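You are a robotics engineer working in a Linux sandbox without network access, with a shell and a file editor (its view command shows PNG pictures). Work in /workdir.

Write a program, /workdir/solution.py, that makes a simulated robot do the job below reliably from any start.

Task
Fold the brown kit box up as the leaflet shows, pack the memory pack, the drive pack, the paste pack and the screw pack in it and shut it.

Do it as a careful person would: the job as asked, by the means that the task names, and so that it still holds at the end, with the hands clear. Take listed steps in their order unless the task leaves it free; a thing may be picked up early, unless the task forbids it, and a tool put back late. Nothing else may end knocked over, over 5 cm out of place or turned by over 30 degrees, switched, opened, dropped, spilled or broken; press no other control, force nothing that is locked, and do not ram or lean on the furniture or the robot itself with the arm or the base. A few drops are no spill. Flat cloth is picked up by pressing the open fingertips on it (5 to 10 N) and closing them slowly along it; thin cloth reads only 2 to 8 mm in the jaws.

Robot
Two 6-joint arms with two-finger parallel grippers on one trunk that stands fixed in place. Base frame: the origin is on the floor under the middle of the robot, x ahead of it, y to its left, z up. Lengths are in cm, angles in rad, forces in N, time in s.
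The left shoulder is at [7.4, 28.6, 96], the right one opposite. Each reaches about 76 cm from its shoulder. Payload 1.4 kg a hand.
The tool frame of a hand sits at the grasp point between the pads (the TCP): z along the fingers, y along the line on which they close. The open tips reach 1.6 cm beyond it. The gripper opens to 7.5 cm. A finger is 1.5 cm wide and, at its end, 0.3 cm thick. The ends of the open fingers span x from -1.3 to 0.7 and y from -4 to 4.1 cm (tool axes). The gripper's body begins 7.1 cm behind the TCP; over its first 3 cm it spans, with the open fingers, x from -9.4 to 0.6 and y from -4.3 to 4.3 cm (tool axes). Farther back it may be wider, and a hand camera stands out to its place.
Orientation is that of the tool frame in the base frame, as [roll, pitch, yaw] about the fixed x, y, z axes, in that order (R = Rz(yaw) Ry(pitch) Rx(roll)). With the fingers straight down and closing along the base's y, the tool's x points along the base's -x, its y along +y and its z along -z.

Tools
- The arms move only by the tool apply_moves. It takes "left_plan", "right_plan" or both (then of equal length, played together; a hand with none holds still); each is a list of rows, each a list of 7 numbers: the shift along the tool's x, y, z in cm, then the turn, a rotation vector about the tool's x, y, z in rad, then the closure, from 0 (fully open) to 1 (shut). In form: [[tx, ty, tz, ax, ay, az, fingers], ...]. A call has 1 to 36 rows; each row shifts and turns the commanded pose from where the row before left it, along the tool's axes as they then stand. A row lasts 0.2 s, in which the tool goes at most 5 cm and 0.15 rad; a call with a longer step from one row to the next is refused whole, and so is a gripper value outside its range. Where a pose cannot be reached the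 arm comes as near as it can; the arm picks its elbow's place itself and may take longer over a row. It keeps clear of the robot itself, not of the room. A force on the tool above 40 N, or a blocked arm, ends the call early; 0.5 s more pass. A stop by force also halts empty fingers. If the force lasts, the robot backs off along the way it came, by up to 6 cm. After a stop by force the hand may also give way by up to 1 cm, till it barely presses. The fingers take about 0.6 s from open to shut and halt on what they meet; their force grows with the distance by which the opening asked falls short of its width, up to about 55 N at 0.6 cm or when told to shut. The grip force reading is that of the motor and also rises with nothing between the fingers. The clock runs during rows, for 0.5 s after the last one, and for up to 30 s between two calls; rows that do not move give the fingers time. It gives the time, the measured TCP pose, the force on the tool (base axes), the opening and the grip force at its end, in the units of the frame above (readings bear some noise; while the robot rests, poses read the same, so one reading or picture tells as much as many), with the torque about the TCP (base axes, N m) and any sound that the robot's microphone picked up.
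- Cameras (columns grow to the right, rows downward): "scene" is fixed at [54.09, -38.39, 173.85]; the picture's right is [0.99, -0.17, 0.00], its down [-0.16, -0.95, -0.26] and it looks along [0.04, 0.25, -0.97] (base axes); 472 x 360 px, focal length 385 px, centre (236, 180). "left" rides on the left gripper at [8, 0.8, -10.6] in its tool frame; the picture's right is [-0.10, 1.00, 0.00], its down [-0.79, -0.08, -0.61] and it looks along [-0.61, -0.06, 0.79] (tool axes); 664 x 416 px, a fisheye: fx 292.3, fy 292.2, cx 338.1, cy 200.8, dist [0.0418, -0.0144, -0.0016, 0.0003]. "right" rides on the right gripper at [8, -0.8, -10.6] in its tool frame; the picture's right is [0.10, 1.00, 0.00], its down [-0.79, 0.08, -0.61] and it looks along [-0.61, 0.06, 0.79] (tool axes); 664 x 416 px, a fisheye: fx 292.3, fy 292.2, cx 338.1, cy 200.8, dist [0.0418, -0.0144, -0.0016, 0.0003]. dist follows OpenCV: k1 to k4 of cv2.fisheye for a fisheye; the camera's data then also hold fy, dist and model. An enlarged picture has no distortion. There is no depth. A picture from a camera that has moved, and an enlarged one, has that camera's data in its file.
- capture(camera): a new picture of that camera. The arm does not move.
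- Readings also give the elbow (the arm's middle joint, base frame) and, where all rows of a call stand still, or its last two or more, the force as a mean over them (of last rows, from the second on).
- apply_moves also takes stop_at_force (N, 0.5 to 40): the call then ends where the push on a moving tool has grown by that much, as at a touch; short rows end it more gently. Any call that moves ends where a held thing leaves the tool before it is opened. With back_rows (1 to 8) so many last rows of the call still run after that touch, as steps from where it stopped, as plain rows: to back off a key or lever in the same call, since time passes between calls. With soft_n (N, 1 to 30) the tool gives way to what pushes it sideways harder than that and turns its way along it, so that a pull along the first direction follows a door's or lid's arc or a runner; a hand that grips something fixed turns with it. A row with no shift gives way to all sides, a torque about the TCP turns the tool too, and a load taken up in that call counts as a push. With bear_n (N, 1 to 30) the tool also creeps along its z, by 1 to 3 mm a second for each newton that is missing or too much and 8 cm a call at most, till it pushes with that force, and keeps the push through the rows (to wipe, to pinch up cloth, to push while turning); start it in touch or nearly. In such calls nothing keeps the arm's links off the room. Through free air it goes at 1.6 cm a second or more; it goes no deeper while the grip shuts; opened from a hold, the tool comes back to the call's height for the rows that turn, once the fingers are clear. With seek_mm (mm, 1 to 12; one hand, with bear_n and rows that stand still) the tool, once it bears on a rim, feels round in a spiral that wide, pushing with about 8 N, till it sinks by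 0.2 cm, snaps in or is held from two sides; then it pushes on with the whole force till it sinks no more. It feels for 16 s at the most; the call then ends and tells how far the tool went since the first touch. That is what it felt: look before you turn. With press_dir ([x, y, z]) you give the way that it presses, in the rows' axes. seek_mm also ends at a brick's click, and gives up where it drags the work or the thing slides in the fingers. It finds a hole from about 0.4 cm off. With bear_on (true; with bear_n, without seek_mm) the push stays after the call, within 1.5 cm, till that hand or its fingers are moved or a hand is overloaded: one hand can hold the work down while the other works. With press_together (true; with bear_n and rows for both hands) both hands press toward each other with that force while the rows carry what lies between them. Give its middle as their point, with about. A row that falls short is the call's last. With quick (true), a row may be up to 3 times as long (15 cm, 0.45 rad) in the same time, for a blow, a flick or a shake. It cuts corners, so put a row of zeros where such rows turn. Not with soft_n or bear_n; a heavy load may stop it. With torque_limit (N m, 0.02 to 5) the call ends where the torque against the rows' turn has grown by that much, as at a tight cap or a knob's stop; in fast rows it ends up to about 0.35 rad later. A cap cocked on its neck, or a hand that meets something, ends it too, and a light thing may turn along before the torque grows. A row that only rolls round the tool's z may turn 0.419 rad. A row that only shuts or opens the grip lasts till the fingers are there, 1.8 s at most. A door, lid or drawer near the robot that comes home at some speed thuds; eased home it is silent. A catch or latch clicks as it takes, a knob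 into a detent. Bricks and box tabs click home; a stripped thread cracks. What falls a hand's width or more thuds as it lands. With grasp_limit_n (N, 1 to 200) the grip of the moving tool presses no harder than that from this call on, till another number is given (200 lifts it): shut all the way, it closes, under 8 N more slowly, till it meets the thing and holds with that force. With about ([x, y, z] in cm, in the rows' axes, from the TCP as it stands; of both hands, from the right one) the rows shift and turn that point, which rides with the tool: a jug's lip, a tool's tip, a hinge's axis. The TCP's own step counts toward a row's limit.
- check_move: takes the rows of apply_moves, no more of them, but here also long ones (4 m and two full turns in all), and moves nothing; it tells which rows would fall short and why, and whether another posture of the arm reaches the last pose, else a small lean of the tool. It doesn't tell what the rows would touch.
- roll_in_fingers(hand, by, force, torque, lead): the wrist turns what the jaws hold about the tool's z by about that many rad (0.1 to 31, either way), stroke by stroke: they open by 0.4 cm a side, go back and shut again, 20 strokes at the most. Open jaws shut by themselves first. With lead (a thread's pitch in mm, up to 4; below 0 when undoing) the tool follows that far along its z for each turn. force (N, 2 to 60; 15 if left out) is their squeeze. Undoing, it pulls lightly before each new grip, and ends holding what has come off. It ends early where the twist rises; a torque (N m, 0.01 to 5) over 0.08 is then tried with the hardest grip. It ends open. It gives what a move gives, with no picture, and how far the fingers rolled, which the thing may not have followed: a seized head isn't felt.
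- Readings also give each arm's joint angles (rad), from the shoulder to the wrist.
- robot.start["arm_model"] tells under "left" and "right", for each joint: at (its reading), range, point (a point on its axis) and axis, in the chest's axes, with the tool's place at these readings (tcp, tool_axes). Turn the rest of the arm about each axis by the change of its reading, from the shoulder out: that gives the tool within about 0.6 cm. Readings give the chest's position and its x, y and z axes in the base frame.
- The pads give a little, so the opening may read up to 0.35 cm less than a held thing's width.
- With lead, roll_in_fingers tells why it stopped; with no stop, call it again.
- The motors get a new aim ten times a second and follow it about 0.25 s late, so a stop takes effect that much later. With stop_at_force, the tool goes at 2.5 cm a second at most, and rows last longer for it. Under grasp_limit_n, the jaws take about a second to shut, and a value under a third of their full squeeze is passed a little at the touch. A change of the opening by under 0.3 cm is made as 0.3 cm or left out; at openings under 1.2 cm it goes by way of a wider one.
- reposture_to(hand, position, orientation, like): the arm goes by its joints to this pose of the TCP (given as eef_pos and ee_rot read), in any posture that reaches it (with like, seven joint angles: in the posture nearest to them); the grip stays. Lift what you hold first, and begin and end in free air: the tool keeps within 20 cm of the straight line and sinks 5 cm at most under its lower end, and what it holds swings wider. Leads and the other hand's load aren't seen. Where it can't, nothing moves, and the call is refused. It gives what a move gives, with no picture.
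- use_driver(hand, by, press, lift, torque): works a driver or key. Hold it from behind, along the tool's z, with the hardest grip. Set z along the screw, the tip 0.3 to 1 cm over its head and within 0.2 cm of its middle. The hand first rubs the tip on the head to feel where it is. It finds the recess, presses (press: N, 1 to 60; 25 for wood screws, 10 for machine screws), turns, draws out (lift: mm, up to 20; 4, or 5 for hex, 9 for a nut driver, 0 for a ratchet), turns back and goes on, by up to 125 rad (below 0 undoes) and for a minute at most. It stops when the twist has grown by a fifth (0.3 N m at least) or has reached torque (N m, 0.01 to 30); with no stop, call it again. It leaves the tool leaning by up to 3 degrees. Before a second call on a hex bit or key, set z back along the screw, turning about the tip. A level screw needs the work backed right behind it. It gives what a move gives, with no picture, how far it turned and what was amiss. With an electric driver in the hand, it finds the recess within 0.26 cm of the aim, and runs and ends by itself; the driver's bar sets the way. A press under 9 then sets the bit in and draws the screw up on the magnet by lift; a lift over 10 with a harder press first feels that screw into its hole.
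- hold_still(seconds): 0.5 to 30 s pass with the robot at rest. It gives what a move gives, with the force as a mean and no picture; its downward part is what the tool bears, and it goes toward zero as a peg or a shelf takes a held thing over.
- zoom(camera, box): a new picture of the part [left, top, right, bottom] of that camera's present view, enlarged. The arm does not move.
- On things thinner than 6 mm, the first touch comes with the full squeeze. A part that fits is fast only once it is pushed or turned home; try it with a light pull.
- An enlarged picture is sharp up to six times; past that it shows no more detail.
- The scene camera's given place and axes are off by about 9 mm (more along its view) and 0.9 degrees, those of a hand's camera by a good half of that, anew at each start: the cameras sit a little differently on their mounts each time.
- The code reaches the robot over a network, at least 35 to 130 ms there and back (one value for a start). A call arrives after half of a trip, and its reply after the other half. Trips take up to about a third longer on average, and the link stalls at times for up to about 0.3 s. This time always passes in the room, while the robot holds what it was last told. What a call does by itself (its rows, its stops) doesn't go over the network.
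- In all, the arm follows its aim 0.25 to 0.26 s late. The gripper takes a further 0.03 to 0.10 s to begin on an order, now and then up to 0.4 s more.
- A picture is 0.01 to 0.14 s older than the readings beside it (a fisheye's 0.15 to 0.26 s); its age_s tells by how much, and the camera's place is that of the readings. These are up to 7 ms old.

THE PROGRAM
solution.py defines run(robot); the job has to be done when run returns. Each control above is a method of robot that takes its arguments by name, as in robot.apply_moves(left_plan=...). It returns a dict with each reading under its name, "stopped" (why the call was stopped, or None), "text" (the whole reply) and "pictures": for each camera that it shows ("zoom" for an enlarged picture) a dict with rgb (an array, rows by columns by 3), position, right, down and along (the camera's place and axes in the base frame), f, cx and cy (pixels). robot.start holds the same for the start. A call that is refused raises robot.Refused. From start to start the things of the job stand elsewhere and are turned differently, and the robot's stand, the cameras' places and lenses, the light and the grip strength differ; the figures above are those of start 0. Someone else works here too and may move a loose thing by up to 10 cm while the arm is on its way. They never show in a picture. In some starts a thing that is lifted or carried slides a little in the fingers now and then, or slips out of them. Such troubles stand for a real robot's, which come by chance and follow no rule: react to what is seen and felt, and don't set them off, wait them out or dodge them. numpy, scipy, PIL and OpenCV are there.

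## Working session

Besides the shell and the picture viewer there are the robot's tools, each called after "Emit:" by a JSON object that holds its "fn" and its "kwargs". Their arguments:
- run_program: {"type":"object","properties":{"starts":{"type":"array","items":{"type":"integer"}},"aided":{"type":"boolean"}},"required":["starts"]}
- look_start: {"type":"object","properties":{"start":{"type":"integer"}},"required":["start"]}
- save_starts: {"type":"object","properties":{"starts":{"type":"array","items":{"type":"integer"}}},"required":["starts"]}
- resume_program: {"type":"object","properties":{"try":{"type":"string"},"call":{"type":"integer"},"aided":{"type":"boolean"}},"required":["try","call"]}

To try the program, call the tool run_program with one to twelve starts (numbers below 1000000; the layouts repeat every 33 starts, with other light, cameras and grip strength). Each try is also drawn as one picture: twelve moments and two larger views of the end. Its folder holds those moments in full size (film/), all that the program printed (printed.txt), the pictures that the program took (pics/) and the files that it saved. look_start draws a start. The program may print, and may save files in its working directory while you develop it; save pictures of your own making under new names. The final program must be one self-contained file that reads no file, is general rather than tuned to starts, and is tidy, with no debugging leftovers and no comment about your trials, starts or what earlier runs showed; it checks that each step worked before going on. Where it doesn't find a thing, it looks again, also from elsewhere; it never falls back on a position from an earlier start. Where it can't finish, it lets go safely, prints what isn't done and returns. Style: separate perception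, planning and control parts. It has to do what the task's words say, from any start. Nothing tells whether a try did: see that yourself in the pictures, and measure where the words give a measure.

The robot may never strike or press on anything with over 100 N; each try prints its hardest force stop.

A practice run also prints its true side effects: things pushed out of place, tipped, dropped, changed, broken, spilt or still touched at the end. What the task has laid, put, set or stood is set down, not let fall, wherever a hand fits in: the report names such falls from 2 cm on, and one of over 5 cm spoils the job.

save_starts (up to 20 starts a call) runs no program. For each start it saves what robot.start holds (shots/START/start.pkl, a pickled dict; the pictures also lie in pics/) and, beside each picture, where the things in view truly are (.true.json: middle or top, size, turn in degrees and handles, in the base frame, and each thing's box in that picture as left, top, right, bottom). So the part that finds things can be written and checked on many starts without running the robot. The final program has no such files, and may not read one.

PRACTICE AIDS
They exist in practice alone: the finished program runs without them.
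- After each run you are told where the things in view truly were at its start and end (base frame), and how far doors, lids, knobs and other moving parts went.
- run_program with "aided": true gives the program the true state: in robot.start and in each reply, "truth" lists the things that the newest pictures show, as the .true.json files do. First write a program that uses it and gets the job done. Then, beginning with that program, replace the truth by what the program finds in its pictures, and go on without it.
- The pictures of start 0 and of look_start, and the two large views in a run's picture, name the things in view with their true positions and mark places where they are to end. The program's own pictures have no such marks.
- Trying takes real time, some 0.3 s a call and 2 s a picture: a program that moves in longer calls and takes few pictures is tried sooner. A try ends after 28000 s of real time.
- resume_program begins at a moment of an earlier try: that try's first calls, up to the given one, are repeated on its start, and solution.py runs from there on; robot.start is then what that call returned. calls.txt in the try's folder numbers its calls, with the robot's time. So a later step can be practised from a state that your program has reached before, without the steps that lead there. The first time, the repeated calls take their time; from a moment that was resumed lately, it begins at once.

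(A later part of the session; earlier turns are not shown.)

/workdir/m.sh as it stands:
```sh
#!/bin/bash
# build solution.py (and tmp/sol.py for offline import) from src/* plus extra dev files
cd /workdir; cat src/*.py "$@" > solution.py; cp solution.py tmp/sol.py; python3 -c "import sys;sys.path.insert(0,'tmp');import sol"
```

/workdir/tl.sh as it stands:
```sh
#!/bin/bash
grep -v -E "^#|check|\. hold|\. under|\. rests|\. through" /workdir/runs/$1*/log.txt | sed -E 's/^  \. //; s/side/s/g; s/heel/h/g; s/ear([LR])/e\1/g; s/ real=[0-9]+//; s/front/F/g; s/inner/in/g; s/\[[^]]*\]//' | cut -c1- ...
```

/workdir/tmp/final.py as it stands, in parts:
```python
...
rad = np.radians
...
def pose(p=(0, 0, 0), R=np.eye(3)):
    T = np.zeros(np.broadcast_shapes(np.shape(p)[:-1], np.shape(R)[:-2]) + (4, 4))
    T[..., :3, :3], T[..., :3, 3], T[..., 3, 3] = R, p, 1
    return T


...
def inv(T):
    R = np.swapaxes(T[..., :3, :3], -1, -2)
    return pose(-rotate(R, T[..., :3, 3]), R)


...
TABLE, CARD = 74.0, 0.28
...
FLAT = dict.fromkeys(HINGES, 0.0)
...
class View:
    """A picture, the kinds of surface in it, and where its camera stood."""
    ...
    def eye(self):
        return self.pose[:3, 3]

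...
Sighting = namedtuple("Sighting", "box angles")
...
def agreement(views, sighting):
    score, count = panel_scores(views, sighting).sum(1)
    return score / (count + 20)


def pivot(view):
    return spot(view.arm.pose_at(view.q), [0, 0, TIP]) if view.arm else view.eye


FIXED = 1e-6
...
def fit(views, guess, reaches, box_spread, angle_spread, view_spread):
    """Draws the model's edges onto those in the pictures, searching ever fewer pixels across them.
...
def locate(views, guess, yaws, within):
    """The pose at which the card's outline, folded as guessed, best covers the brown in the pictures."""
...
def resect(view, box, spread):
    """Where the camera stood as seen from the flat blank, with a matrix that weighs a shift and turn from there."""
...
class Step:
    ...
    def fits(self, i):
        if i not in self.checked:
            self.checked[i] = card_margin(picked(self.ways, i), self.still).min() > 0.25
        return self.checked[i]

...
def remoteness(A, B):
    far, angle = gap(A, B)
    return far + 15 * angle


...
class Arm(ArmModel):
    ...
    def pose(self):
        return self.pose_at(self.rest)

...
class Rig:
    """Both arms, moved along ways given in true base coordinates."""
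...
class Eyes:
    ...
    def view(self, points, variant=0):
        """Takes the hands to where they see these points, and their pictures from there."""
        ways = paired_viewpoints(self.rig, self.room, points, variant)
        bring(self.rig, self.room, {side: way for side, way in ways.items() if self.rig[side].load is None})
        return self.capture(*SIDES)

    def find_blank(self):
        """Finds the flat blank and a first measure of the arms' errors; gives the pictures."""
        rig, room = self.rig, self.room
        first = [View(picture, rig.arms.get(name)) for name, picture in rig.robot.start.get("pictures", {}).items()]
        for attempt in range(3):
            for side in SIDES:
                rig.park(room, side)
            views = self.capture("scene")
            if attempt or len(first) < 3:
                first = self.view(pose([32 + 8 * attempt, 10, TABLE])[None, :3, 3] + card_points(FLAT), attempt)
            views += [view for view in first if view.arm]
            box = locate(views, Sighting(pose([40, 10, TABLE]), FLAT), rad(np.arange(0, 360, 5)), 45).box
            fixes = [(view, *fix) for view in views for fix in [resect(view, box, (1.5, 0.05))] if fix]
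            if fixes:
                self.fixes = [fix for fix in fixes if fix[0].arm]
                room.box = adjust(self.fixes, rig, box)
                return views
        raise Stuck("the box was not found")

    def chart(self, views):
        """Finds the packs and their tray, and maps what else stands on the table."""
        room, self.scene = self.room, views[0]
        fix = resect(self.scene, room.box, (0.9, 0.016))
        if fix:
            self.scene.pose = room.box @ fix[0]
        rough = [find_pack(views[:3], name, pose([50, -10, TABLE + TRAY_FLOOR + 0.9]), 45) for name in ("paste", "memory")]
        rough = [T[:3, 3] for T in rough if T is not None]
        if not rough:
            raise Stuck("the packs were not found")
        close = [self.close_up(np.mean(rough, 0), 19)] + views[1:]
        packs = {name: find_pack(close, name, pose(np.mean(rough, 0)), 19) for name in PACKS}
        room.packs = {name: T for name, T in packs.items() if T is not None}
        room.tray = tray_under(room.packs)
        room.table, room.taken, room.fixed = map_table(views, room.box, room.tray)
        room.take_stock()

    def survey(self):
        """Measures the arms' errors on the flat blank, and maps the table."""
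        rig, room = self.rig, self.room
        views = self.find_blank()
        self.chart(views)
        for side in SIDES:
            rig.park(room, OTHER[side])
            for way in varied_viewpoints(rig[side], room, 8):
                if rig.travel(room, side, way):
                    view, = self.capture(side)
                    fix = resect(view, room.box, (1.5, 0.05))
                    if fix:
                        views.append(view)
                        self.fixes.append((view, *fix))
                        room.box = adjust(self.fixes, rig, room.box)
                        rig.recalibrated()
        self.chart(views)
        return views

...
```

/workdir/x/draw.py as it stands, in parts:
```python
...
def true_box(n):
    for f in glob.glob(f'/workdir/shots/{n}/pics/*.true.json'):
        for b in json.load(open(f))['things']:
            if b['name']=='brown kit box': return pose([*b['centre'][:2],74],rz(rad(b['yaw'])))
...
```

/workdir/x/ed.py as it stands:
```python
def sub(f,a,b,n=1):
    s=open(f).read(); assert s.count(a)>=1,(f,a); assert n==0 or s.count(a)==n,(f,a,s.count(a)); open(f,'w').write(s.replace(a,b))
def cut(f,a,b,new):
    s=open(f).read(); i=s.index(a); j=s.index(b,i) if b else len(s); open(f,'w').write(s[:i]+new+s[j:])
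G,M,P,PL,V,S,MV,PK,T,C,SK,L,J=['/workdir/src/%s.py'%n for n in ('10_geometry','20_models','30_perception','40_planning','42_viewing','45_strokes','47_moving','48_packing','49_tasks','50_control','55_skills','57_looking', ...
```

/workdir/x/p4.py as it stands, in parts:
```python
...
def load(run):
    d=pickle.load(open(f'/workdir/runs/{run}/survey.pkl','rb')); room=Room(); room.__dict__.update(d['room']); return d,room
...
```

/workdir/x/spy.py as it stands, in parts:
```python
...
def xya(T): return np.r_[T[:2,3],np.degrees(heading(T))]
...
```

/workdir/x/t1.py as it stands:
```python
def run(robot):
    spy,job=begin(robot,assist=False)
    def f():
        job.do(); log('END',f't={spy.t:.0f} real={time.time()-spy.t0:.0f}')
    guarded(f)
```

View /workdir/tmp/a.png

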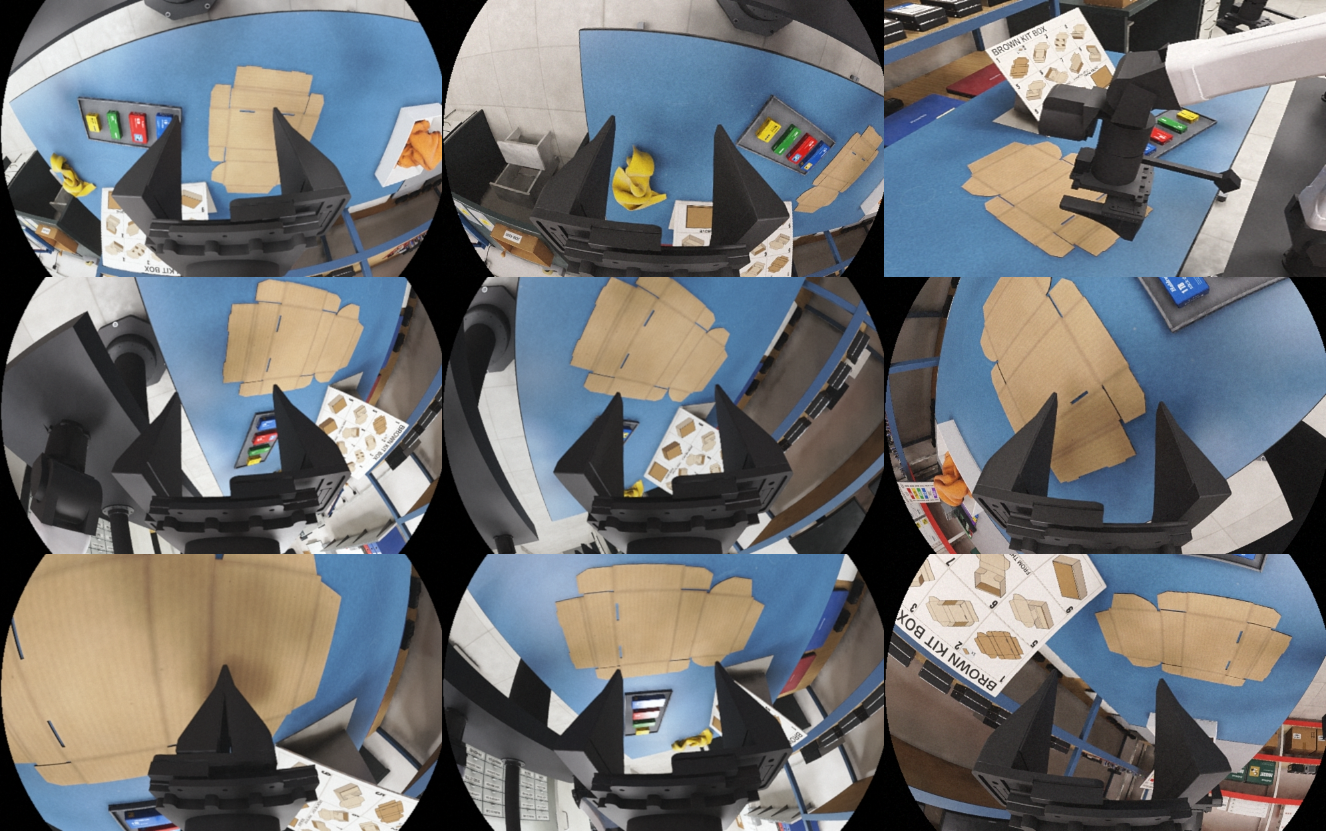

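```bash
cd /workdir; cat src/30_perception.py
```

```text
# ======================================================================== perception: pictures

def opened(mask, size):
    return cv2.morphologyEx(mask.astype(np.uint8), cv2.MORPH_OPEN, np.ones((size, size), np.uint8))


class View:
    """A picture, the kinds of surface in it, and where its camera stood."""

    def __init__(self, picture, arm=None):
        self.lens, self.arm = picture, arm
        axes = np.column_stack([picture[name] for name in ("right", "down", "along")])
        self.pose = pose(picture["position"], turn(turn_vec(axes)))
        if arm:
            self.q, self.mount = arm.rest, inv(forward(arm.side, arm.q)) @ self.pose
            self.pose = self.placed(arm.errors)
        logs = np.log(cv2.GaussianBlur(picture["rgb"].astype(np.float32), (0, 0), 0.7) + 6)
        self.warm, self.tint, bright = (logs @ np.float32(mix) for mix in ([1, 0, -1], [-1, 2, -1], [1 / 3] * 3))
        plain = (np.abs(self.tint - 0.15) < 0.3) & (bright > 3)
        blue = self.warm[plain & (self.warm < -0.25)]
        self.table_warm = np.median(blue) if len(blue) > 500 else -0.58
        warm = self.warm - np.clip(0.6 * (self.table_warm + 0.58), -0.1, 0.1)
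        self.table, self.card = plain & (warm < -0.2), plain & (warm > 0.29)
        self.known = 1 - cv2.dilate(opened(~(self.table | self.card), 6), np.ones((5, 5), np.uint8))
        self.brown = np.clip(warm / 0.4, -1, 1)
        dx, dy = (cv2.Sobel(bright, -1, *order) / 8 for order in ((1, 0), (0, 1)))
        self.contrast = cv2.GaussianBlur(np.dstack([dx * dx, 2 * dx * dy, dy * dy]), (0, 0), 1.3)

    def placed(self, errors):
        """The hand camera's pose, given its arm's errors."""
        return self.arm.pose_at(self.q, errors) @ self.mount @ pose(errors[9:12], turn(errors[12:15]))

    @property
    def eye(self):
        return self.pose[:3, 3]

    def project(self, points):
        d, lens = (points - self.eye) @ self.pose[:3, :3], self.lens
        across = np.maximum(norm(d[..., :2]), 1e-9)
        angle = np.arctan2(across, d[..., 2])
        spread = angle * np.polyval([*lens["dist"][::-1], 1], angle ** 2) if "dist" in lens else np.tan(np.minimum(angle, 1.5))
        return d[..., :2] * (spread / across)[..., None] * [lens["f"], lens.get("fy", lens["f"])] + [lens["cx"] - 0.5, lens["cy"] - 0.5]

    @staticmethod
    def read(layer, pixels):
        """A layer's values at a table of pixels; zero outside the picture."""
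        if not pixels.size:
            return np.zeros(pixels.shape[:-1] + layer.shape[2:])
        return cv2.remap(layer.astype(np.float32, copy=False), pixels.astype(np.float32), None, cv2.INTER_LINEAR)

    def at(self, layer, points):
        return self.read(layer, self.project(points))


# ======================================================================== perception: the box

def blank_raster():
    """Which panel, counted from one, covers each square millimetre of the flat blank."""
    raster = np.zeros((600, 600), np.uint8)
    for number, name in enumerate(NAMES, 1):
        cv2.fillPoly(raster, [np.int32((PANELS[name].outline[:, ::-1] + 30) * 160 - 8)], number, shift=4)
    return raster


def panel_at(flat):
    cell = np.clip((flat[..., :2] + 30) * 10, 0, 599).astype(int)
    return RASTER[cell[..., 0], cell[..., 1]].astype(int) - 1


def blank_edges():
    """Points along the panels' outlines, with the way out of the panel, its number, and whether the card is cut there."""
    rows = []
    for number, name in enumerate(NAMES):
        outline = PANELS[name].outline
        for a, b in zip(outline, np.roll(outline, -1, 0)):
            out = unit(b - a)[::-1] * [1, -1]
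            out *= -1 if inside(outline, (a + b) / 2 + 0.02 * out) else 1
            count = int(norm(b - a) / 0.7)
            rows += [[*(a + (b - a) * (k + 0.5) / count), 0, *out, 0, number] for k in range(count)]
    rows = np.array(rows)
    points, outs, numbers = rows[:, :3], rows[:, 3:6], rows[:, 6].astype(int)
    parents = np.array([NAMES.index(PANELS[name].parent or name) for name in NAMES])
    beyond = panel_at(points + 0.25 * outs)
    return points, outs, numbers, (beyond < 0) | ((parents[beyond] != numbers) & (parents[numbers] != beyond))


RASTER = blank_raster()
EDGE_POINTS, EDGE_OUTS, EDGE_PANELS, EDGE_CUT = blank_edges()
Edges = namedtuple("Edges", "panel flat point pixel normal rim")
Edges.__doc__ = "Points of the card's edges that a view should show; rim tells which have the table behind them."
Sighting = namedtuple("Sighting", "box angles")


def panel_poses(sighting):
    return sighting.box @ np.array(list(frames(sighting.angles).values()))


def card_depth(poses, eye, points):
    """How far beyond each point the sight line through it first meets card."""
    back = inv(poses)
    start, ends = spot(back, eye)[:, None], apply(back, points)
    share = start[..., 2] / np.where(ends[..., 2] == start[..., 2], 1e-9, start[..., 2] - ends[..., 2])
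    met = (share > 0) & (panel_at(start + share[..., None] * (ends - start)) == np.arange(len(poses))[:, None])
    return np.where(met, share - 1, np.inf).min(0) * norm(points - eye)


def visible_edges(view, poses):
    T = poses[EDGE_PANELS]
    middle, out, face = spot(T, EDGE_POINTS), rotate(T, EDGE_OUTS), T[:, :3, 2]
    sight = unit(view.eye - middle)
    along, cut_seen = np.cross(face, out), (out * sight).sum(1)
    aside = unit(np.cross(along, sight))
    aside *= np.sign((aside * out).sum(1))[:, None]
    behind = card_depth(poses, view.eye, middle + 0.4 * aside)
    rim = np.isinf(behind)
    keep = (card_depth(poses, view.eye, middle - 0.1 * aside) > -0.5) & (rim | EDGE_CUT & (behind > 0.7))
    keep &= norm(np.cross(along, sight)) > 0.4
    flat = EDGE_POINTS + np.outer(CARD / 2 * np.sign((face * aside).sum(1)) * (rim | (cut_seen < 0.1)), UP)
    point = spot(T[keep], flat[keep])
    pixel = view.project(point)
    normal = unit(view.project(point + 0.1 * along[keep]) - pixel)[:, ::-1] * [1, -1]
    normal *= np.sign((normal * (view.project(point + 0.1 * aside[keep]) - pixel)).sum(1))[:, None]
    return Edges(EDGE_PANELS[keep], flat[keep], point, pixel, normal, rim[keep])


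def edge_response(view, edges, reach):
    """How much the picture looks like each edge at each pixel across it, and where it can tell."""
    pixels = edges.pixel[:, None] + np.arange(-reach - 3, reach + 4)[:, None] * edges.normal[:, None]
    brown, (x, y) = view.read(view.brown, pixels), edges.normal.T
    contrast = np.sqrt(np.abs(view.read(view.contrast, pixels[:, 3:-3]) @ np.c_[x * x, x * y, y * y][..., None]))[..., 0]
    step = (brown[:, 1:-5] + brown[:, 2:-4] - brown[:, 4:-2] - brown[:, 5:-1]) / 3.4
    line = 1.3 * contrast / (contrast + 0.04) - 0.15 + np.minimum(brown[:, 6:], 0)
    known = view.read(view.known, pixels[:, 3:-3]) > 0.9
    return np.where(edges.rim[:, None], step, line) + np.minimum(brown[:, :-6], 0), known


def panel_scores(views, sighting):
    """For each panel, how well its edges lie on those in the pictures, and how many of their points show."""
    poses, totals = panel_poses(sighting), np.zeros((2, len(NAMES)))
    for view in views:
        edges = visible_edges(view, poses)
        response, known = edge_response(view, edges, 2)
        for total, weights in zip(totals, (known[:, 2] * (response.max(1) - 0.4), known[:, 2])):
            total += np.bincount(edges.panel, weights, len(NAMES))
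    return totals


def agreement(views, sighting):
    score, count = panel_scores(views, sighting).sum(1)
    return score / (count + 20)


def pivot(view):
    return spot(view.arm.pose_at(view.q), [0, 0, TIP]) if view.arm else view.eye


FIXED = 1e-6


def loose_folds(angles):
    """The creases whose angles have to be measured: not those locked or hidden, nor the back wall's while it is fresh."""
    if lid_down(angles):
        return ["back", "lid"]
    locked = TUCKED if angles["top"] == TUCKED["top"] else ()
    return [name for name in HINGES if name not in locked and (name != "back" or angles[name])]


def fit(views, guess, reaches, box_spread, angle_spread, view_spread):
    """Draws the model's edges onto those in the pictures, searching ever fewer pixels across them.

    The box's pose, its loose folds and each camera's pose may stray by their spreads. Gives the fitted
    sighting, and for each view its camera's shift and turn with how firmly these are fixed.
    """
    loose = loose_folds(guess.angles)
    spread = np.r_[box_spread * np.array([1, 1, 0.05]), [angle_spread if name in loose else FIXED for name in HINGES],
                   np.tile(np.repeat(view_spread, 3), len(views))]
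    own, x, moved = 3 + len(HINGES), np.zeros(len(spread)), [copy.copy(view) for view in views]
    pivots = [pivot(view) for view in views]

    def sighting(x):
        return Sighting(guess.box @ pose([x[0], x[1], 0], rz(x[2])),
                        {name: guess.angles[name] + change * (name in loose) for name, change in zip(HINGES, x[3:own])})

    for reach in reaches:
        poses, rows, misses, weights = panel_poses(sighting(x)), [], [], []
        slopes = np.array([(panel_poses(sighting(x + step)) - poses) / 1e-4 if free else 0 * poses
                           for step, free in zip(1e-4 * np.eye(len(x))[:own], spread > 1e-5)])
        for n, view in enumerate(moved):
            twist = x[own + 6 * n:own + 6 * n + 6]
            view.pose = pose(pivots[n] + twist[:3], turn(twist[3:])) @ pose(-pivots[n]) @ views[n].pose
            edges = visible_edges(view, poses)
            response, known = edge_response(view, edges, reach + 1)
            best = 1 + np.where(known, response - 0.15 * np.linspace(-1, 1, 2 * reach + 3) ** 2, -1)[:, 1:-1].argmax(1)
            before, peak, after = (response[np.arange(len(best)), best + k] for k in (-1, 0, 1))
            misses.append(best - reach - 1 + np.clip((after - before) / np.maximum(4 * peak - 2 * before - 2 * after, 1e-3), -0.5, 0.5))
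            weights.append(known[np.arange(len(best)), best] * np.clip(3 * (peak - 0.35), 0, 1) * np.where(edges.rim, 1, 0.6))
            pull = np.stack([((view.project(edges.point + d) - edges.pixel) * edges.normal).sum(1) for d in np.eye(3) / 100], 1) * 100
            row = np.zeros((len(pull), len(x)))
            row[:, :own] = (spot(slopes[:, edges.panel], edges.flat) * pull).sum(-1).T
            row[:, own + 6 * n:own + 6 * n + 6] = -np.c_[pull, np.cross(edges.point - pivots[n], pull)]
            rows.append(row)
        rows, misses, weights, step = np.vstack(rows) * spread, np.concatenate(misses), np.concatenate(weights) / 4, 0 * x
        for scale in np.geomspace(max(reach, 3), 1 + reach / 8, 5):
            weighted = rows.T * weights / (1 + ((misses - rows @ step) / scale) ** 2) ** 2
            firmness = weighted @ rows
            step = np.linalg.solve(firmness + np.eye(len(x)), weighted @ misses - x / spread)
        x = x + step * spread
    firmness = firmness / np.outer(spread, spread)
    return sighting(x), [(view.pose, firmness[k:k + 6, k:k + 6]) for view, k in zip(moved, range(own, len(x), 6))]


CELL = 0.5
GRID = np.stack(np.meshgrid(np.arange(0, 100, CELL), np.arange(-70, 80, CELL), [TABLE], indexing="ij"), -1)[:, :, 0]


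def on_table(eye, points):
    return eye + (points - eye) * ((eye[2] - TABLE) / (eye[2] - points[..., 2]))[..., None]


def locate(views, guess, yaws, within):
    """The pose at which the card's outline, folded as guessed, best covers the brown in the pictures."""
    plans = [view.at((view.card * 1.0 - view.table - 0.3 * (1 - view.known)), GRID[::2, ::2]) for view in views]
    plans, corner = [np.pad(plan, 30) for plan in plans], GRID[0, 0]
    far = norm(GRID[::2, ::2] - guess.box[:3, 3]) > within
    best = (-np.inf, None)
    for yaw in yaws:
        poses, cover = panel_poses(guess._replace(box=guess.box @ pose(R=rz(yaw)))), 0
        for view, plan in zip(views, plans):
            shape = np.zeros((61, 61), np.float32)
            for T, name in zip(poses, NAMES):
                outline = on_table(view.eye, apply(T, np.pad(PANELS[name].outline, ((0, 0), (0, 1))))) - guess.box[:3, 3]
                cv2.fillPoly(shape, [np.int32((outline[:, 1::-1] + 30) * 16)], 1, shift=4)
            cover = cover + cv2.matchTemplate(plan, shape, cv2.TM_CCORR)
        cell = np.unravel_index(np.where(far, -np.inf, cover).argmax(), cover.shape)
        if cover[cell] > best[0]:
            best = (cover[cell], pose(corner + [*cell, 0], guess.box[:3, :3] @ rz(yaw)))
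    return guess._replace(box=best[1])


def scan(views, sighting, name):
    """The sighting with this crease at the angle that suits the pictures best."""
    angles = np.arange(0.1, 112, 1.5) if name in ("back", "lid", "front") else np.arange(-32 * (name in EARS), 112, 4) + 0.1
    options = [sighting._replace(angles={**sighting.angles, name: a}) for a in (sighting.angles[name], *angles)]
    scores = np.array([panel_scores(views, option)[0].sum() for option in options])
    scores[0] += 2
    return options[scores.argmax()]


CALIBRATED = (0.1, 0.004)


def refine(views, guess):
    """Fits the box from a guess, and seeks the angle of each panel that does not show where it should."""
    found = fit(views, guess, (22, 14, 8, 5), 2, 2, CALIBRATED)[0]
    for name in loose_folds(guess.angles):
        score, count = panel_scores(views, found)[:, [NAMES.index(member) for member in family(name)]]
        if score[0] < 0.2 * count[0] + 1 and score.sum() < 0.3 * count.sum() + 1:
            found = fit(views, scan(views, found, name), (5,), 0.5, 2, CALIBRATED)[0]
    return fit(views, found, (6, 4, 3), 0.5, 3, CALIBRATED)[0]


def track(views, guesses):
    """The sighting that suits the pictures best, and how well; a box that is far from its guessed place is sought."""
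    def best(options):
        return max(((agreement(views, found), found) for found in options), key=lambda option: option[0])

    rough = best(fit(views, guess, (22, 14, 8, 5), 2, 5, CALIBRATED)[0] for guess in guesses)
    if rough[0] < 0.22:
        sought = [locate(views, locate(views, guess, rad(np.arange(-60, 61, 6)), 20), rad(np.arange(-6, 7, 2)), 5)
                  for guess in guesses]
        rough = best([rough[1]] + [fit(views, guess, (22, 14, 8, 5), 2, 5, CALIBRATED)[0] for guess in sought])
    return best([refine(views, rough[1])])


# ======================================================================== perception: the arms' errors

ERROR_SPREAD = np.r_[0.012, 0.018, 0.012, [0.04] * 3, 1.2, 0.5, 0.4, [0.4] * 3, [0.007] * 3]


def resect(view, box, spread):
    """Where the camera stood as seen from the flat blank, with a matrix that weighs a shift and turn from there."""
    guess = Sighting(box, FLAT)
    own = copy.copy(view)
    if spread[0] > 0.5:
        own.pose = box @ inv(locate([view], guess, rad(np.arange(-9, 10, 3)), 8).box) @ view.pose
    (camera, firmness), = fit([own], guess, (24, 16, 10, 6, 4, 3), FIXED, FIXED, spread)[1]
    own.pose = camera
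    if agreement([own], guess) < 0.25:
        return None
    doubt = np.linalg.inv(firmness + 1e-3 * np.eye(6)) + np.diag(np.repeat([0.07, 0.003], 3) ** 2)
    return inv(box) @ camera, np.linalg.cholesky(np.linalg.inv(doubt)).T


def adjust(fixes, arms, box):
    """Sets the arms' errors so that the cameras stand where they were found from the blank; gives the blank's pose."""
    def unpack(x):
        return box @ pose([x[0], x[1], 0], rz(x[2])), dict(zip(SIDES, x[3:].reshape(2, -1) * ERROR_SPREAD))

    def misses(x):
        blank, errors = unpack(x)
        rows = [x[:3] / 5, x[3:]]
        for view, camera, weights in fixes:
            D = view.placed(errors[view.arm.side]) @ inv(blank @ camera)
            rows.append(weights @ np.r_[spot(D, tips[view]) - tips[view], turn_vec(D[:3, :3])])
        return np.concatenate(rows)

    tips = {view: pivot(view) for view, _, _ in fixes}
    start = np.concatenate([np.zeros(3)] + [arms[side].errors / ERROR_SPREAD for side in SIDES])
    blank, errors = unpack(least_squares(misses, start, loss="soft_l1", f_scale=2, max_nfev=12).x)
    for side in SIDES:
        arms[side].errors = errors[side]
    for view, _, _ in fixes:
        view.pose = view.placed(view.arm.errors)
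    return blank


# ======================================================================== perception: the packs and the table

def pack_colour(view, name):
    """How much each pixel has the pack's colour, from 0 to 1."""
    def above(layer, least, span=0.4):
        return np.clip((layer - least) / span, 0, 1)

    warm, tint = view.warm, view.tint
    if name == "drive":
        return (0.35 * above(-warm, 0.05, 0.3) + 0.65 * above(-warm, 0.08 - view.table_warm, 0.3)) * above(-tint, -0.7, 0.3)
    if name == "memory":
        return above(-tint, 0.1) * above(warm, 0.1)
    return above(tint, 0.3) * (above(warm, 0.35) if name == "screw" else above(-warm, -0.75))


def block_outline(size):
    """Points round the top of a block, and the level way out from each."""
    points, outs = [], []
    for axis, sign in itertools.product((0, 1), (1, -1)):
        along = np.linspace(-1, 1, int(size[1 - axis] / 0.8) + 2) * (size[1 - axis] / 2 - 0.4)
        points.append(np.eye(3)[axis] * sign * size[axis] / 2 + np.outer(along, np.eye(3)[1 - axis]) + size[2] / 2 * UP)
        outs.append(np.tile(np.eye(3)[axis] * sign, (len(along), 1)))
    return np.vstack(points), np.vstack(outs)


def outline_match(view, colour, size, poses, band):
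    """How well the colour ends, within this band, at the outline of a block at each pose, and how sharp its top's edges are."""
    top, outs = block_outline(size)
    top, outs = apply(poses, top), outs @ np.swapaxes(poses[:, :3, :3], 1, 2)
    foot = top - (((view.eye - top) * outs).sum(-1) > 0)[..., None] * size[2] * poses[:, None, :3, 2]
    ends = [sum(view.at(colour, edge - off * outs) - view.at(colour, edge + off * outs) for off in (0.3 * band, band)) / 2
            for edge in (top, foot)]
    contrast = np.sqrt(view.at(view.contrast, top) @ [1, 0, 1])
    return np.maximum(*ends).mean(1), (contrast / (contrast + 0.05) + 0.3 * ends[1]).mean(1)


def colour_patches(view, colour, size, around, within):
    """Middles of the patches of the colour that might be the pack or a part of it."""
    axis = np.arange(-within - 5, within + 5, 0.25)
    plane = np.stack(np.meshgrid(axis, axis, [0], indexing="ij"), -1)[:, :, 0] + around
    _, _, stats, middles = cv2.connectedComponentsWithStats(opened(view.at(colour, plane) > 0.55, 3))
    share = stats[:, cv2.CC_STAT_AREA] / 16 / (size[0] * size[1])
    return [plane[0, 0] + [*middle[::-1] / 4, 0] for middle in middles[(share > 0.3) & (share < 3)]]


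def find_pack(views, name, guess, within):
    """The pack's pose near the guess, or None. Near and steep views count the more; a far place must match the better."""
    size, colours = PACKS[name], [pack_colour(view, name) for view in views]

    def search(T, shifts, turns, band):
        steps = np.array(list(itertools.product(shifts, shifts, rad(turns))))
        poses = T @ pose(steps * [1, 1, 0], rz(steps[:, 2]))
        matches, sharp = np.swapaxes([outline_match(view, colour, size, poses, band) for view, colour in zip(views, colours)], 0, 1)
        sights = np.array([view.eye - T[:3, 3] for view in views])
        weights = matches.max(1).clip(0.01) ** 2 * sights[:, 2] / norm(sights) ** 2
        best = (weights @ (matches + (band < 0.6) * sharp)).argmax()
        return matches[:, best].max(), poses[best]

    if not views:
        return None
    middles, found = [guess[:3, 3]], []
    for view, colour in zip(views, colours):
        for middle in colour_patches(view, colour, size, guess[:3, 3], within):
            if norm(middle - guess[:3, 3]) < within + 2 and norm(middle - middles).min() > 1.2:
                middles.append(middle)
    for middle, turned in [(middles[0], 20)] + [(middle, 90) for middle in middles]:
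        T = search(pose(middle, guess[:3, :3]), np.linspace(-1.8, 1.8, 7), np.arange(-turned, turned + 1, 10), 0.9)[1]
        match, T = search(T, np.linspace(-0.9, 0.9, 11), np.arange(-9, 10, 3), 0.5)
        T = search(T, np.linspace(-0.21, 0.21, 7), np.arange(-3, 4), 0.3)[1]
        far, angle = gap(T, guess)
        if far < within:
            found.append((match - min(0.2, 0.06 * far + 0.2 * angle), T))
    match, T = max(found, key=lambda option: option[0], default=(0, None))
    return T if match > 0.22 else None


def tray_under(packs):
    """The tray's pose from the packs that lie on it in a row."""
    ranks = [list(PACKS).index(name) - 1.5 for name in packs]
    along, middle = np.polyfit(ranks, [T[:2, 3] for T in packs.values()], 1)
    return pose([*middle, TABLE], rz(np.arctan2(along[1], along[0]) - np.pi / 2))


def find_tray(views, guess):
    """The pose near the guess at which the tray's outline best parts tray from table, or None."""
    step, reach = 0.25, 33
    axis = np.arange(-reach, reach + step, step)
    plane = apply(guess, np.stack(np.meshgrid(axis, axis, [TRAY[2] / 2], indexing="ij"), -1)[:, :, 0])
    plans = [view.at(1.0 - 2 * (view.table | view.card), plane) for view in views]
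    plan = sum(plans) / np.maximum(sum(np.abs(plans)), 1)
    near, best = np.abs(axis) <= 18.5, (0.55, None)
    for yaw in rad(np.arange(-45, 45.1, 1.5)):
        flat = np.stack(np.meshgrid(axis[near], axis[near], indexing="ij"), -1) @ rz(yaw)[:2, :2]
        depth = (TRAY[:2] / 2 - np.abs(flat)).min(-1)
        shape = np.sign(depth) * (np.abs(depth) < 1.5)
        match = cv2.matchTemplate(np.float32(plan), np.float32(shape / np.abs(shape).sum()), cv2.TM_CCORR)
        cell = np.array(np.unravel_index(match.argmax(), match.shape))
        if match.max() > best[0]:
            best = (match.max(), guess @ pose([*(cell - (len(match) - 1) / 2) * step, 0], rz(yaw)))
    return best[1]


def convex_cells(cells):
    mask = np.zeros(GRID.shape[:2], np.uint8)
    return cv2.fillConvexPoly(mask, cv2.convexHull(np.int32(cells[:, ::-1])), 1) > 0


def map_table(views, box, tray):
    """Which cells of the grid the table covers, which of them are bare, and points on what stands about.

    What lies beyond the table as seen from the robot counts as standing there, up to where a camera saw past it.
    """
    def seen_bare(points):
        bare = np.zeros(points.shape[:-1], bool)
        for view in views:
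            ground = on_table(view.eye, points)
            steep = (points[..., 2] < view.eye[2] - 3) & (unit(view.eye - ground)[..., 2] > 0.4)
            bare |= steep & (view.at(opened(view.table, 3), ground) > 0.9)
        return bare

    blank = ndimage.binary_dilation(panel_at(apply(inv(box), GRID)) >= 0, iterations=2)
    on_tray = block_distance(np.abs(apply(inv(tray), GRID)[..., :2]) - TRAY[:2] / 2) < 1.5
    bare = ndimage.binary_opening(seen_bare(GRID) | blank, iterations=2)
    parts = ndimage.label(bare)[0]
    bare = parts == np.bincount(parts[blank & bare]).argmax()
    cells, robot = np.argwhere(bare | on_tray), -GRID[0, 0, :2] / CELL
    table = convex_cells(np.argwhere(bare))
    beyond = convex_cells(np.vstack([cells, robot + 4 * (cells - robot)])) & (GRID[..., 0] > BODY_FRONT)
    taken = ndimage.binary_opening(beyond & ~bare & ~on_tray, iterations=3)
    points = GRID[::4, ::4, None] + np.outer(np.arange(1, 30, 2), UP)
    solid = taken[::4, ::4, None] & (np.cumsum(seen_bare(points.reshape(-1, 15, 3)), 1) == 0).reshape(points.shape[:-1])
    return table, taken, points[solid & ~ndimage.binary_erosion(solid, border_value=1)]
```

Emit:
{"fn": "save_starts", "kwargs": {"starts": [39]}}

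```text
shots/39: start.pkl, pics/000_scene.true.json, pics/000_right.true.json, pics/000_left.true.json
```

```bash
cd /workdir; ls shots | tr '\n' ' '; cat x/draw.py | head -30; cat runs/076_start39/pics/005_scene.json; cat src/42_viewing.py
```

```text
0 1 10 11 12 13 14 15 16 17 18 19 2 20 21 22 23 24 25 26 27 28 29 3 30 31 32 39 4 5 6 7 8 9 import sys,pickle,json,glob,time; sys.path.insert(0,'/workdir/tmp')
from sol import *
np.set_printoptions(precision=2,suppress=True,linewidth=170)
def overlay(view,s,crop=True,scale=2):
    im=cv2.resize(view.lens['rgb'][...,::-1],None,fx=scale,fy=scale,interpolation=cv2.INTER_CUBIC).copy()
    e=visible_edges(view,panel_poses(s)); r,k=edge_response(view,e,2)
    for p,rim,q,kk in zip(e.pixel,e.rim,r.max(1),k[:,2]):
        c=(160,160,160) if not kk else (0,0,255) if q<.4 else (0,255,0) if rim else (255,255,0)
        cv2.circle(im,tuple(int(v) for v in (p+.5)*scale),1,c,-1)
    if crop and len(e.pixel):
        a=np.maximum((e.pixel.min(0)-20)*scale,0).astype(int); b=((e.pixel.max(0)+20)*scale).astype(int); c=im[a[1]:b[1],a[0]:b[0]]
        if c.size: im=c
    return im
def sheet(ims,cols,w,h,name='/workdir/tmp/s.png'):
    S=np.zeros((h*-(-len(ims)//cols),w*cols,3),np.uint8)
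    for i,m in enumerate(ims):
        f=min(w/m.shape[1],h/m.shape[0]); m=cv2.resize(m,(min(w,int(m.shape[1]*f)),min(h,int(m.shape[0]*f))),interpolation=cv2.INTER_AREA); S[i//cols*h:i//cols*h+m.shape[0],i%cols*w:i%cols*w+m.shape[1]]=m
    cv2.imwrite(name,S)
def true_box(n):
    for f in glob.glob(f'/workdir/shots/{n}/pics/*.true.json'):
        for b in json.load(open(f))['things']:
            if b['name']=='brown kit box': return pose([*b['centre'][:2],74],rz(rad(b['yaw'])))
def xya(T): return np.r_[T[:2,3],np.degrees(heading(T))]
def map_image(room,shapes=()):
    im=np.zeros(GRID.shape[:2]+(3,),np.uint8); im[room.table]=(170,120,70); im[room.taken]=(60,60,200)
    im=cv2.resize(im,None,fx=2,fy=2,interpolation=cv2.INTER_NEAREST)
    px=lambda P:np.int32(((np.asarray(P)[...,:2]-GRID[0,0,:2])/CELL*2)[...,::-1])
    for p in room.fixed: cv2.circle(im,tuple(px(p).tolist()),2,(int(p[2]-74)*8,)*3,-1)
    rect=lambda T,s:px(apply(T,[[a*s[0]/2,b*s[1]/2,0] for a,b in((1,1),(1,-1),(-1,-1),(-1,1))]))
    cv2.polylines(im,[rect(room.tray,TRAY)],True,(255,255,255))
{"position": [16.05, 70.76, 139.57], "right": [-0.8815, -0.4723, 0.0], "down": [-0.296, 0.5524, -0.7793], "along": [0.368, -0.6869, -0.6267], "f": 433.6, "cx": 236.0, "cy": 180.0, "age_s": 0.021}

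# ======================================================================== planning: where to look from

CAMERA = np.array([8, 0, -10.6])
Viewpoints = namedtuple("Viewpoints", "ways q share")


def in_sight(tools, points):
    """Whether the hand's camera sees each point past the open fingers."""
    x, y, z = np.moveaxis(unit(apply(inv(tools), points) - CAMERA), -1, 0)
    down = np.arctan2(-x, z)
    beside = np.abs(y) * CAMERA[0] / np.maximum(-x, 1e-6)
    hidden = (down > rad(31)) & (beside > 2.4) & (beside < 6.5) | (down > rad(54)) & (beside < 8)
    return ~hidden & (down > rad(1)) & (down < rad(68)) & (np.abs(y) < 0.8)


def viewpoints(arm, room, points, heights, clear=3.0):
    """Stops from which the arm's camera looks at these points, with the share of them that it sees."""
    turned, centre = pointing(*TURNS[TURNS[:, 0] > 50].T), (points.min(0) + points.max(0)) / 2
    sights = unit([[-0.4, aside, 1] for aside in (0, -0.45, 0.45)])
    R, sight, height = (np.array(part) for part in zip(*itertools.product(turned, sights, heights)))
    ray = rotate(R, sight)
    eyes = centre + ray * ((TABLE + height - centre[2]) / np.minimum(ray[:, 2], -0.1))[:, None]
    ways = touch(R, CAMERA, eyes, OPEN)
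    keep = (ray[:, 2] < -0.6) & reachable(arm.side, ways.pose)
    ways = picked(ways, keep)
    lowest = apply(ways.pose, on_hand(HAND_CORNERS, OPEN))[..., 2].min(1)
    ways = picked(ways, (slack(arm, ways) > 0.12) & (lowest > points[:, 2].max() + clear + 2))
    q = arm.joints_for(ways.pose)
    share = in_sight(ways.pose, points[::len(points) // 80 + 1]).mean(1)
    keep = thinned(np.argsort(-share), 260)
    keep = keep[[room.margin(arm, q[k:k + 1], OPEN)[0] > clear for k in keep]]
    return Viewpoints(picked(ways, keep), q[keep], share[keep])


def varied_viewpoints(arm, room, count):
    """Stops for looking at the flat blank in postures that differ as much as may be."""
    found = viewpoints(arm, room, apply(room.box, card_points(room.angles)), (22, 31), 5.0)
    good = np.flatnonzero(found.share > 0.45)
    postures, chosen = found.q[good] * [1.5, 1, 1, 1.3, 1.5, 0.7], []
    for _ in range(min(count, len(good))):
        others = postures[chosen] if chosen else postures.mean(0)[None]
        chosen.append((norm(postures[:, None] - others).min(1) * found.share[good] ** 0.5).argmax())
    return [picked(found.ways, good[k]) for k in sorted(chosen, key=lambda k: postures[k, 5])]


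def paired_viewpoints(rig, room, points, variant=0):
    """Stops from which both hands see the points at once; each variant gives others."""
    found, cost = {}, {}
    for side in SIDES:
        found[side] = own = viewpoints(rig[side], room, points, (30 + 3 * (variant % 2), 36))
        aside = MIRROR[side] * (own.ways.pose[:, 1, 3] - points[:, 1].mean())
        cost[side] = (4 * (1 - own.share) + 0.03 * norm(spot(own.ways.pose, CAMERA) - points.mean(0))
                      + 0.15 * np.abs(own.q - rig[side].q).max(1) + 0.05 * np.maximum(0, aside + 6)
                      + bool(variant) * np.random.default_rng(variant).random(len(own.q)))
    best = {side: thinned(np.argsort(cost[side]), 40) for side in SIDES}
    if not all(len(best[side]) for side in SIDES):
        return {side: picked(found[side].ways, best[side][0]) for side in SIDES if len(best[side])}
    left, right = (balls(rig[side], found[side].q[best[side]], OPEN) for side in SIDES)
    between = np.array([apart(right, one) for one in left])
    total = cost["left"][best["left"], None] + cost["right"][best["right"]] + np.maximum(0, 5 - between) * np.where(between < 2, 9, 0.1)
    pair = np.unravel_index(total.argmin(), total.shape)
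    return {side: picked(found[side].ways, best[side][k]) for side, k in zip(SIDES, pair)}
```

```bash
cd /workdir; ./m.sh x/spy.py x/t1.py; cd x; cat > fb.py <<'E'
from draw import *
import os
def pic(f):
    d=json.load(open(f+'.json')); d['rgb']=cv2.imread(f+'.png')[...,::-1].copy(); return d
class Rb:
    def __init__(s,st): s.start=st
def case(n,run):
    st=pickle.load(open(f'/workdir/shots/{n}/start.pkl','rb')); rig=Rig(Rb(st))
    first=[View(p,rig.arms.get(k)) for k,p in st['pictures'].items()]
    f=sorted(glob.glob(f'/workdir/runs/{run}/pics/*_scene.png'))[1][:-4]
    return rig,first,View(pic(f))
if __name__=='__main__':
    rig,first,scene=case(39,'076_start39'); T=true_box(39); print(xya(T))
    views=[scene]+[v for v in first if v.arm]
    for name,vs in (('used',views),('start',first),('all',[scene]+first)):
        box=locate(vs,Sighting(pose([40,10,TABLE]),FLAT),rad(np.arange(0,360,5)),45).box
        print(name,xya(box))
    for b in (T,locate(views,Sighting(pose([40,10,TABLE]),FLAT),rad(np.arange(0,360,5)),45).box):
        out=[]
        for v in views+first[:1]:
            own=copy.copy(v); own.pose=b@inv(locate([v],Sighting(b,FLAT),rad(np.arange(-9,10,3)),8).box)@v.pose
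            (cam,_),=fit([own],Sighting(b,FLAT),(24,16,10,6,4,3),FIXED,FIXED,(1.5,.05))[1]; own.pose=cam; out.append(agreement([own],Sighting(b,FLAT)))
        print(xya(b),np.array(out))
E
OPENBLAS_NUM_THREADS=1 timeout 300 python3 fb.py
```

```text
[  51.1   23.6 -104. ]
used [61. 24. 85.]
start [  51.   25. -100.]
all [  51.   25. -105.]
[  51.1   23.6 -104. ] [0.46 0.42 0.37 0.46]
[61. 24. 85.] [0.11 0.26 0.01 0.05]
```

```bash
cd /workdir; cd x; cat > e_.py <<'E'
from ed import *
sub(P,'''def adjust(fixes, arms, box):''','''def find_flat(views):
    """The flat blank's pose, and the views that show it there. Its rough shape is much the same either way round."""
    options = []
    for yaws in rad(np.arange(0, 360, 5)).reshape(4, -1):
        box = locate(views, Sighting(pose([40, 10, TABLE]), FLAT), yaws, 45).box
        options.append((box, [(view, *fix) for view in views for fix in [resect(view, box, (1.5, 0.05))] if fix]))
    return max(options, key=lambda option: len(option[1]))


def adjust(fixes, arms, box):''')
cut(L,'''            views += [view for view in first if view.arm]
''','''                self.fixes = [fix''','''            box, fixes = find_flat(views + first)
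            views += [view for view in first if view.arm]
            if len(fixes) > 1:
''')
E
python3 e_.py; cd ..; ./m.sh x/spy.py x/t1.py; cd x; cat > fb2.py <<'E'
from fb import *
runs={}
for r in sorted(glob.glob('/workdir/runs/0[5-7]*_start*')):
    n=int(r.split('start')[1])
    if os.path.exists(f'/workdir/shots/{n}') and len(glob.glob(r+'/pics/00[0-9]_scene.png'))>1: runs[n]=os.path.basename(r)
for n in sorted(int(x) for x in os.listdir('/workdir/shots')):
    st=pickle.load(open(f'/workdir/shots/{n}/start.pkl','rb')); rig=Rig(Rb(st)); first=[View(p,rig.arms.get(k)) for k,p in st['pictures'].items()]
    views=first+([case(n,runs[n])[2]] if n in runs else []); t=time.time(); T=true_box(n); c=[]
    for yaws in rad(np.arange(0, 360, 5)).reshape(4, -1):
        box = locate(views, Sighting(pose([40, 10, TABLE]), FLAT), yaws, 45).box
        c.append((sum(bool(resect(v,box,(1.5,.05))) for v in views),round(remoteness(box,T))))
    print(n,len(views),sorted(c)[::-1][:3],round(time.time()-t,1),end=' | ')
E
OPENBLAS_NUM_THREADS=1 timeout 550 python3 fb2.py
```

```text
0 4 [(4, 2), (0, 55), (0, 42)] 0.8 | 1 4 [(4, 6), (4, 1), (1, 56)] 0.9 | 2 3 [(3, 2), (1, 12), (0, 55)] 0.6 | 3 3 [(3, 2), (2, 6), (0, 57)] 0.6 | 4 4 [(4, 2), (2, 8), (0, 56)] 0.8 | 5 3 [(3, 2), (0, 55), (0, 48)] 0.7 | 6 4 [(4, 5), (4, 2), (0, 55)] 0.8 | 7 4 [(4, 2), (0, 56), (0, 43)] 0.8 | 8 3 [(3, 1), (1, 9), (0, 56)] 0.6 | 9 4 [(4, 4), (2, 9), (0, 58)] 0.8 | 10 3 [(3, 1), (0, 55), (0, 47)] 0.6 | 11 3 [(3, 0), (0, 55), (0, 45)] 0.6 | 12 3 [(3, 1), (1, 55), (0, 46)] 0.6 | 13 4 [(4, 7), (4, 2), (0, 54)] 0.8 | 14 3 [(3, 1), (0, 55), (0, 47)] 0.7 | 15 3 [(3, 2), (0, 55), (0, 46)] 0.6 | 16 3 [(3, 3), (2, 58), (0, 47)] 0.6 | 17 3 [(3, 2), (2, 7), (1, 53)] 0.6 | 18 3 [(3, 2), (1, 9), (0, 54)] 0.6 | 19 3 [(3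, 1), (2, 8), (1, 56)] 0.6 | 20 4 [(4, 1), (0, 55), (0, 41)] 0.8 | 21 3 [(3, 2), (2, 9), (0, 55)] 0.6 | 22 3 [(3, 2), (0, 55), (0, 43)] 0.6 | 23 3 [(3, 4), (3, 1), (0, 55)] 0.6 | 24 3 [(3, 4), (2, 7), (0, 54)] 0.6 | 25 4 [(4, 2), (2, 11), (0, 54)] 0.8 | 26 3 [(3, 1), (1, 56), (0, 44)] 0.6 | 27 3 [(2, 2), (0, 55), (0, 34)] 0.6 | 28 3 [(3, 2), (1, 10), (0, 56)] 0.6 | 29 3 [(3, 1), (0, 56), (0, 45)] 0.6 | 30 4 [(4, 6), (4, 1), (1, 57)] 0.8 | 31 3 [(3, 6), (3, 4), (0, 52)] 0.6 | 32 3 [(3, 2), (0, 56), (0, 43)] 0.7 | 39 4 [(4, 5), (4, 2), (1, 54)] 0.8 | 
```

```bash
cd /workdir/x; cat > e_.py <<'E'
from ed import *
cut(P,'''def resect(view, box, spread):''','''def adjust(fixes''','''def resect(view, box, spread):
    """Finds from the flat blank at this pose where the camera stood; None if the picture does not show it there."""
    guess = Sighting(box, FLAT)
    own = copy.copy(view)
    own.pose = box @ inv(locate([view], guess, rad(np.arange(-9, 10, 3)), 8).box) @ view.pose
    (own.pose, firmness), = fit([own], guess, (24, 16, 10, 6, 4, 3), FIXED, FIXED, spread)[1]
    doubt = np.linalg.inv(firmness + 1e-3 * np.eye(6)) + np.diag(np.repeat([0.07, 0.003], 3) ** 2)
    fix = Fix(view, inv(box) @ own.pose, np.linalg.cholesky(np.linalg.inv(doubt)).T, agreement([own], guess))
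    return fix if fix.score > 0.25 else None


def find_flat(views):
    """The flat blank's pose and the fixes of the views that show it. Its rough shape is much the same either way round."""
    options = []
    for yaws in rad(np.arange(0, 360, 5)).reshape(4, -1):
        box = locate(views, Sighting(pose([40, 10, TABLE]), FLAT), yaws, 45).box
        options.append((box, [fix for view in views for fix in [resect(view, box, UNCALIBRATED)] if fix]))
    return max(options, key=lambda option: sum(fix.score - 0.2 for fix in option[1]))


''')
sub(P,'''[0.4] * 3, [0.007] * 3]
''','''[0.4] * 3, [0.007] * 3]
UNCALIBRATED = (1.5, 0.05)
Fix = namedtuple("Fix", "view camera weights score")
Fix.__doc__ = "A camera's pose in the blank's frame, a matrix that weighs a shift and turn from it, and how well it fits."
''')
sub(P,"for view, camera, weights in fixes:","for view, camera, weights, _ in fixes:")
sub(P,"tips = {view: pivot(view) for view, _, _ in fixes}","tips = {fix.view: pivot(fix.view) for fix in fixes}")
sub(P,"    for view, _, _ in fixes:\n","    for view in tips:\n")
sub(L,"if fix[0].arm]","if fix.view.arm]")
sub(L,"room.box @ fix[0]","room.box @ fix.camera")
sub(L,"resect(view, room.box, (1.5, 0.05))","resect(view, room.box, UNCALIBRATED)")
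sub(L,"self.fixes.append((view, *fix))","self.fixes.append(fix)")
E
python3 e_.py; cd ..; ./m.sh x/spy.py x/t1.py; grep -n "resect(" src/*.py; cd x; sed -i 's/c.append((sum(bool(resect(v,box,(1.5,.05))) for v in views),/c.append((round(float(sum(f.score-.2 for v in views for f in [resect(v,box,(1.5,.05))] if f)),2),/' fb2.py; OPENBLAS_NUM_THREADS=1 timeout 550 python3 fb2.py; echo; cd ..; grep -c JUMP runs/0{69,70,71}*/log.txt | tr '\n' ' ' | sed 's#runs/##g;s#/log.txt##g'; grep -B1 -h JUMP runs/0{69,70,71}*/log.txt | grep -v '^--' | cut -c1-30 | grep -v JUMP | awk '{print $1,$2}' | sed 's/[0-9.,-]*//g' | sort | uniq -c
```

```text
src/30_perception.py:285:def resect(view, box, spread):
src/30_perception.py:301:        options.append((box, [fix for view in views for fix in [resect(view, box, UNCALIBRATED)] if fix]))
src/57_looking.py:54:        fix = resect(self.scene, room.box, (0.9, 0.016))
src/57_looking.py:78:                    fix = resect(view, room.box, UNCALIBRATED)
0 4 [(1.13, 2), (0.0, 55), (0.0, 42)] 0.9 | 1 4 [(1.21, 1), (1.15, 6), (0.06, 56)] 0.8 | 2 3 [(0.68, 2), (0.23, 12), (0.0, 55)] 0.6 | 3 3 [(0.78, 2), (0.53, 6), (0.0, 57)] 0.6 | 4 4 [(0.9, 2), (0.56, 8), (0.0, 56)] 0.8 | 5 3 [(0.77, 2), (0.0, 55), (0.0, 48)] 0.6 | 6 4 [(1.1, 2), (1.09, 5), (0.0, 55)] 0.8 | 7 4 [(1.04, 2), (0.0, 56), (0.0, 43)] 0.8 | 8 3 [(0.86, 1), (0.28, 9), (0.0, 56)] 0.6 | 9 4 [(1.19, 4), (0.4, 9), (0.0, 58)] 0.8 | 10 3 [(0.77, 1), (0.0, 55), (0.0, 47)] 0.6 | 11 3 [(0.8, 0), (0.0, 55), (0.0, 45)] 0.6 | 12 3 [(0.77, 1), (0.09, 55), (0.0, 46)] 0.6 | 13 4 [(1.0, 2), (0.97, 7), (0.0, 54)] 0.8 | 14 3 [(0.8, 1), (0.0, 55), (0.0, 47)] 0.6 | 15 3 [(0.79, 2), (0.0, 55), (0.0, 46)] 0.6 | 16 3 [(0.8, 3), (0.18, 58), (0.0, 47)] 0.6 | 17 3 [(0.77, 2), (0.45, 7), (0.18, 53)] 0.6 | 18 3 [(0.83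, 2), (0.27, 9), (0.0, 54)] 0.6 | 19 3 [(0.89, 1), (0.6, 8), (0.07, 56)] 0.6 | 20 4 [(1.09, 1), (0.0, 55), (0.0, 41)] 0.8 | 21 3 [(0.89, 2), (0.48, 9), (0.0, 55)] 0.6 | 22 3 [(0.78, 2), (0.0, 55), (0.0, 43)] 0.6 | 23 3 [(0.76, 1), (0.75, 4), (0.0, 55)] 0.6 | 24 3 [(0.8, 4), (0.49, 7), (0.0, 54)] 0.6 | 25 4 [(1.03, 2), (0.25, 11), (0.0, 54)] 0.8 | 26 3 [(0.72, 1), (0.13, 56), (0.0, 44)] 0.6 | 27 3 [(0.47, 2), (0.0, 55), (0.0, 34)] 0.6 | 28 3 [(0.81, 2), (0.27, 10), (0.0, 56)] 0.6 | 29 3 [(0.63, 1), (0.0, 56), (0.0, 45)] 0.6 | 30 4 [(1.13, 6), (1.05, 1), (0.07, 57)] 0.8 | 31 3 [(0.88, 4), (0.87, 6), (0.0, 52)] 0.6 | 32 3 [(0.86, 2), (0.0, 56), (0.0, 43)] 0.6 | 39 4 [(0.9, 2), (0.88, 5), (0.06, 54)] 0.8 | 
069_start25:2 070_start0:11 070_start35:14 070_start36:37 070_start40:13 070_start43:13 070_start49:15 070_start56:16 070_start58:22 070_start62:11 070_start65:11 071_start36:20 071_start37:19 071_start38:12 071_start41:14 071_start42:11 071_start44:11 071_start45:13 071_start47:18 071_start48:11 071_start50:13 071_start51:6 071_start58:11       1  away
    203  check
     20  grip
     13  over
      6  rests
     20  roll
     30  through
     11  under
      4  ~
      1 !! 
     12 NOT THROUGH
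      3 TASK fold
```

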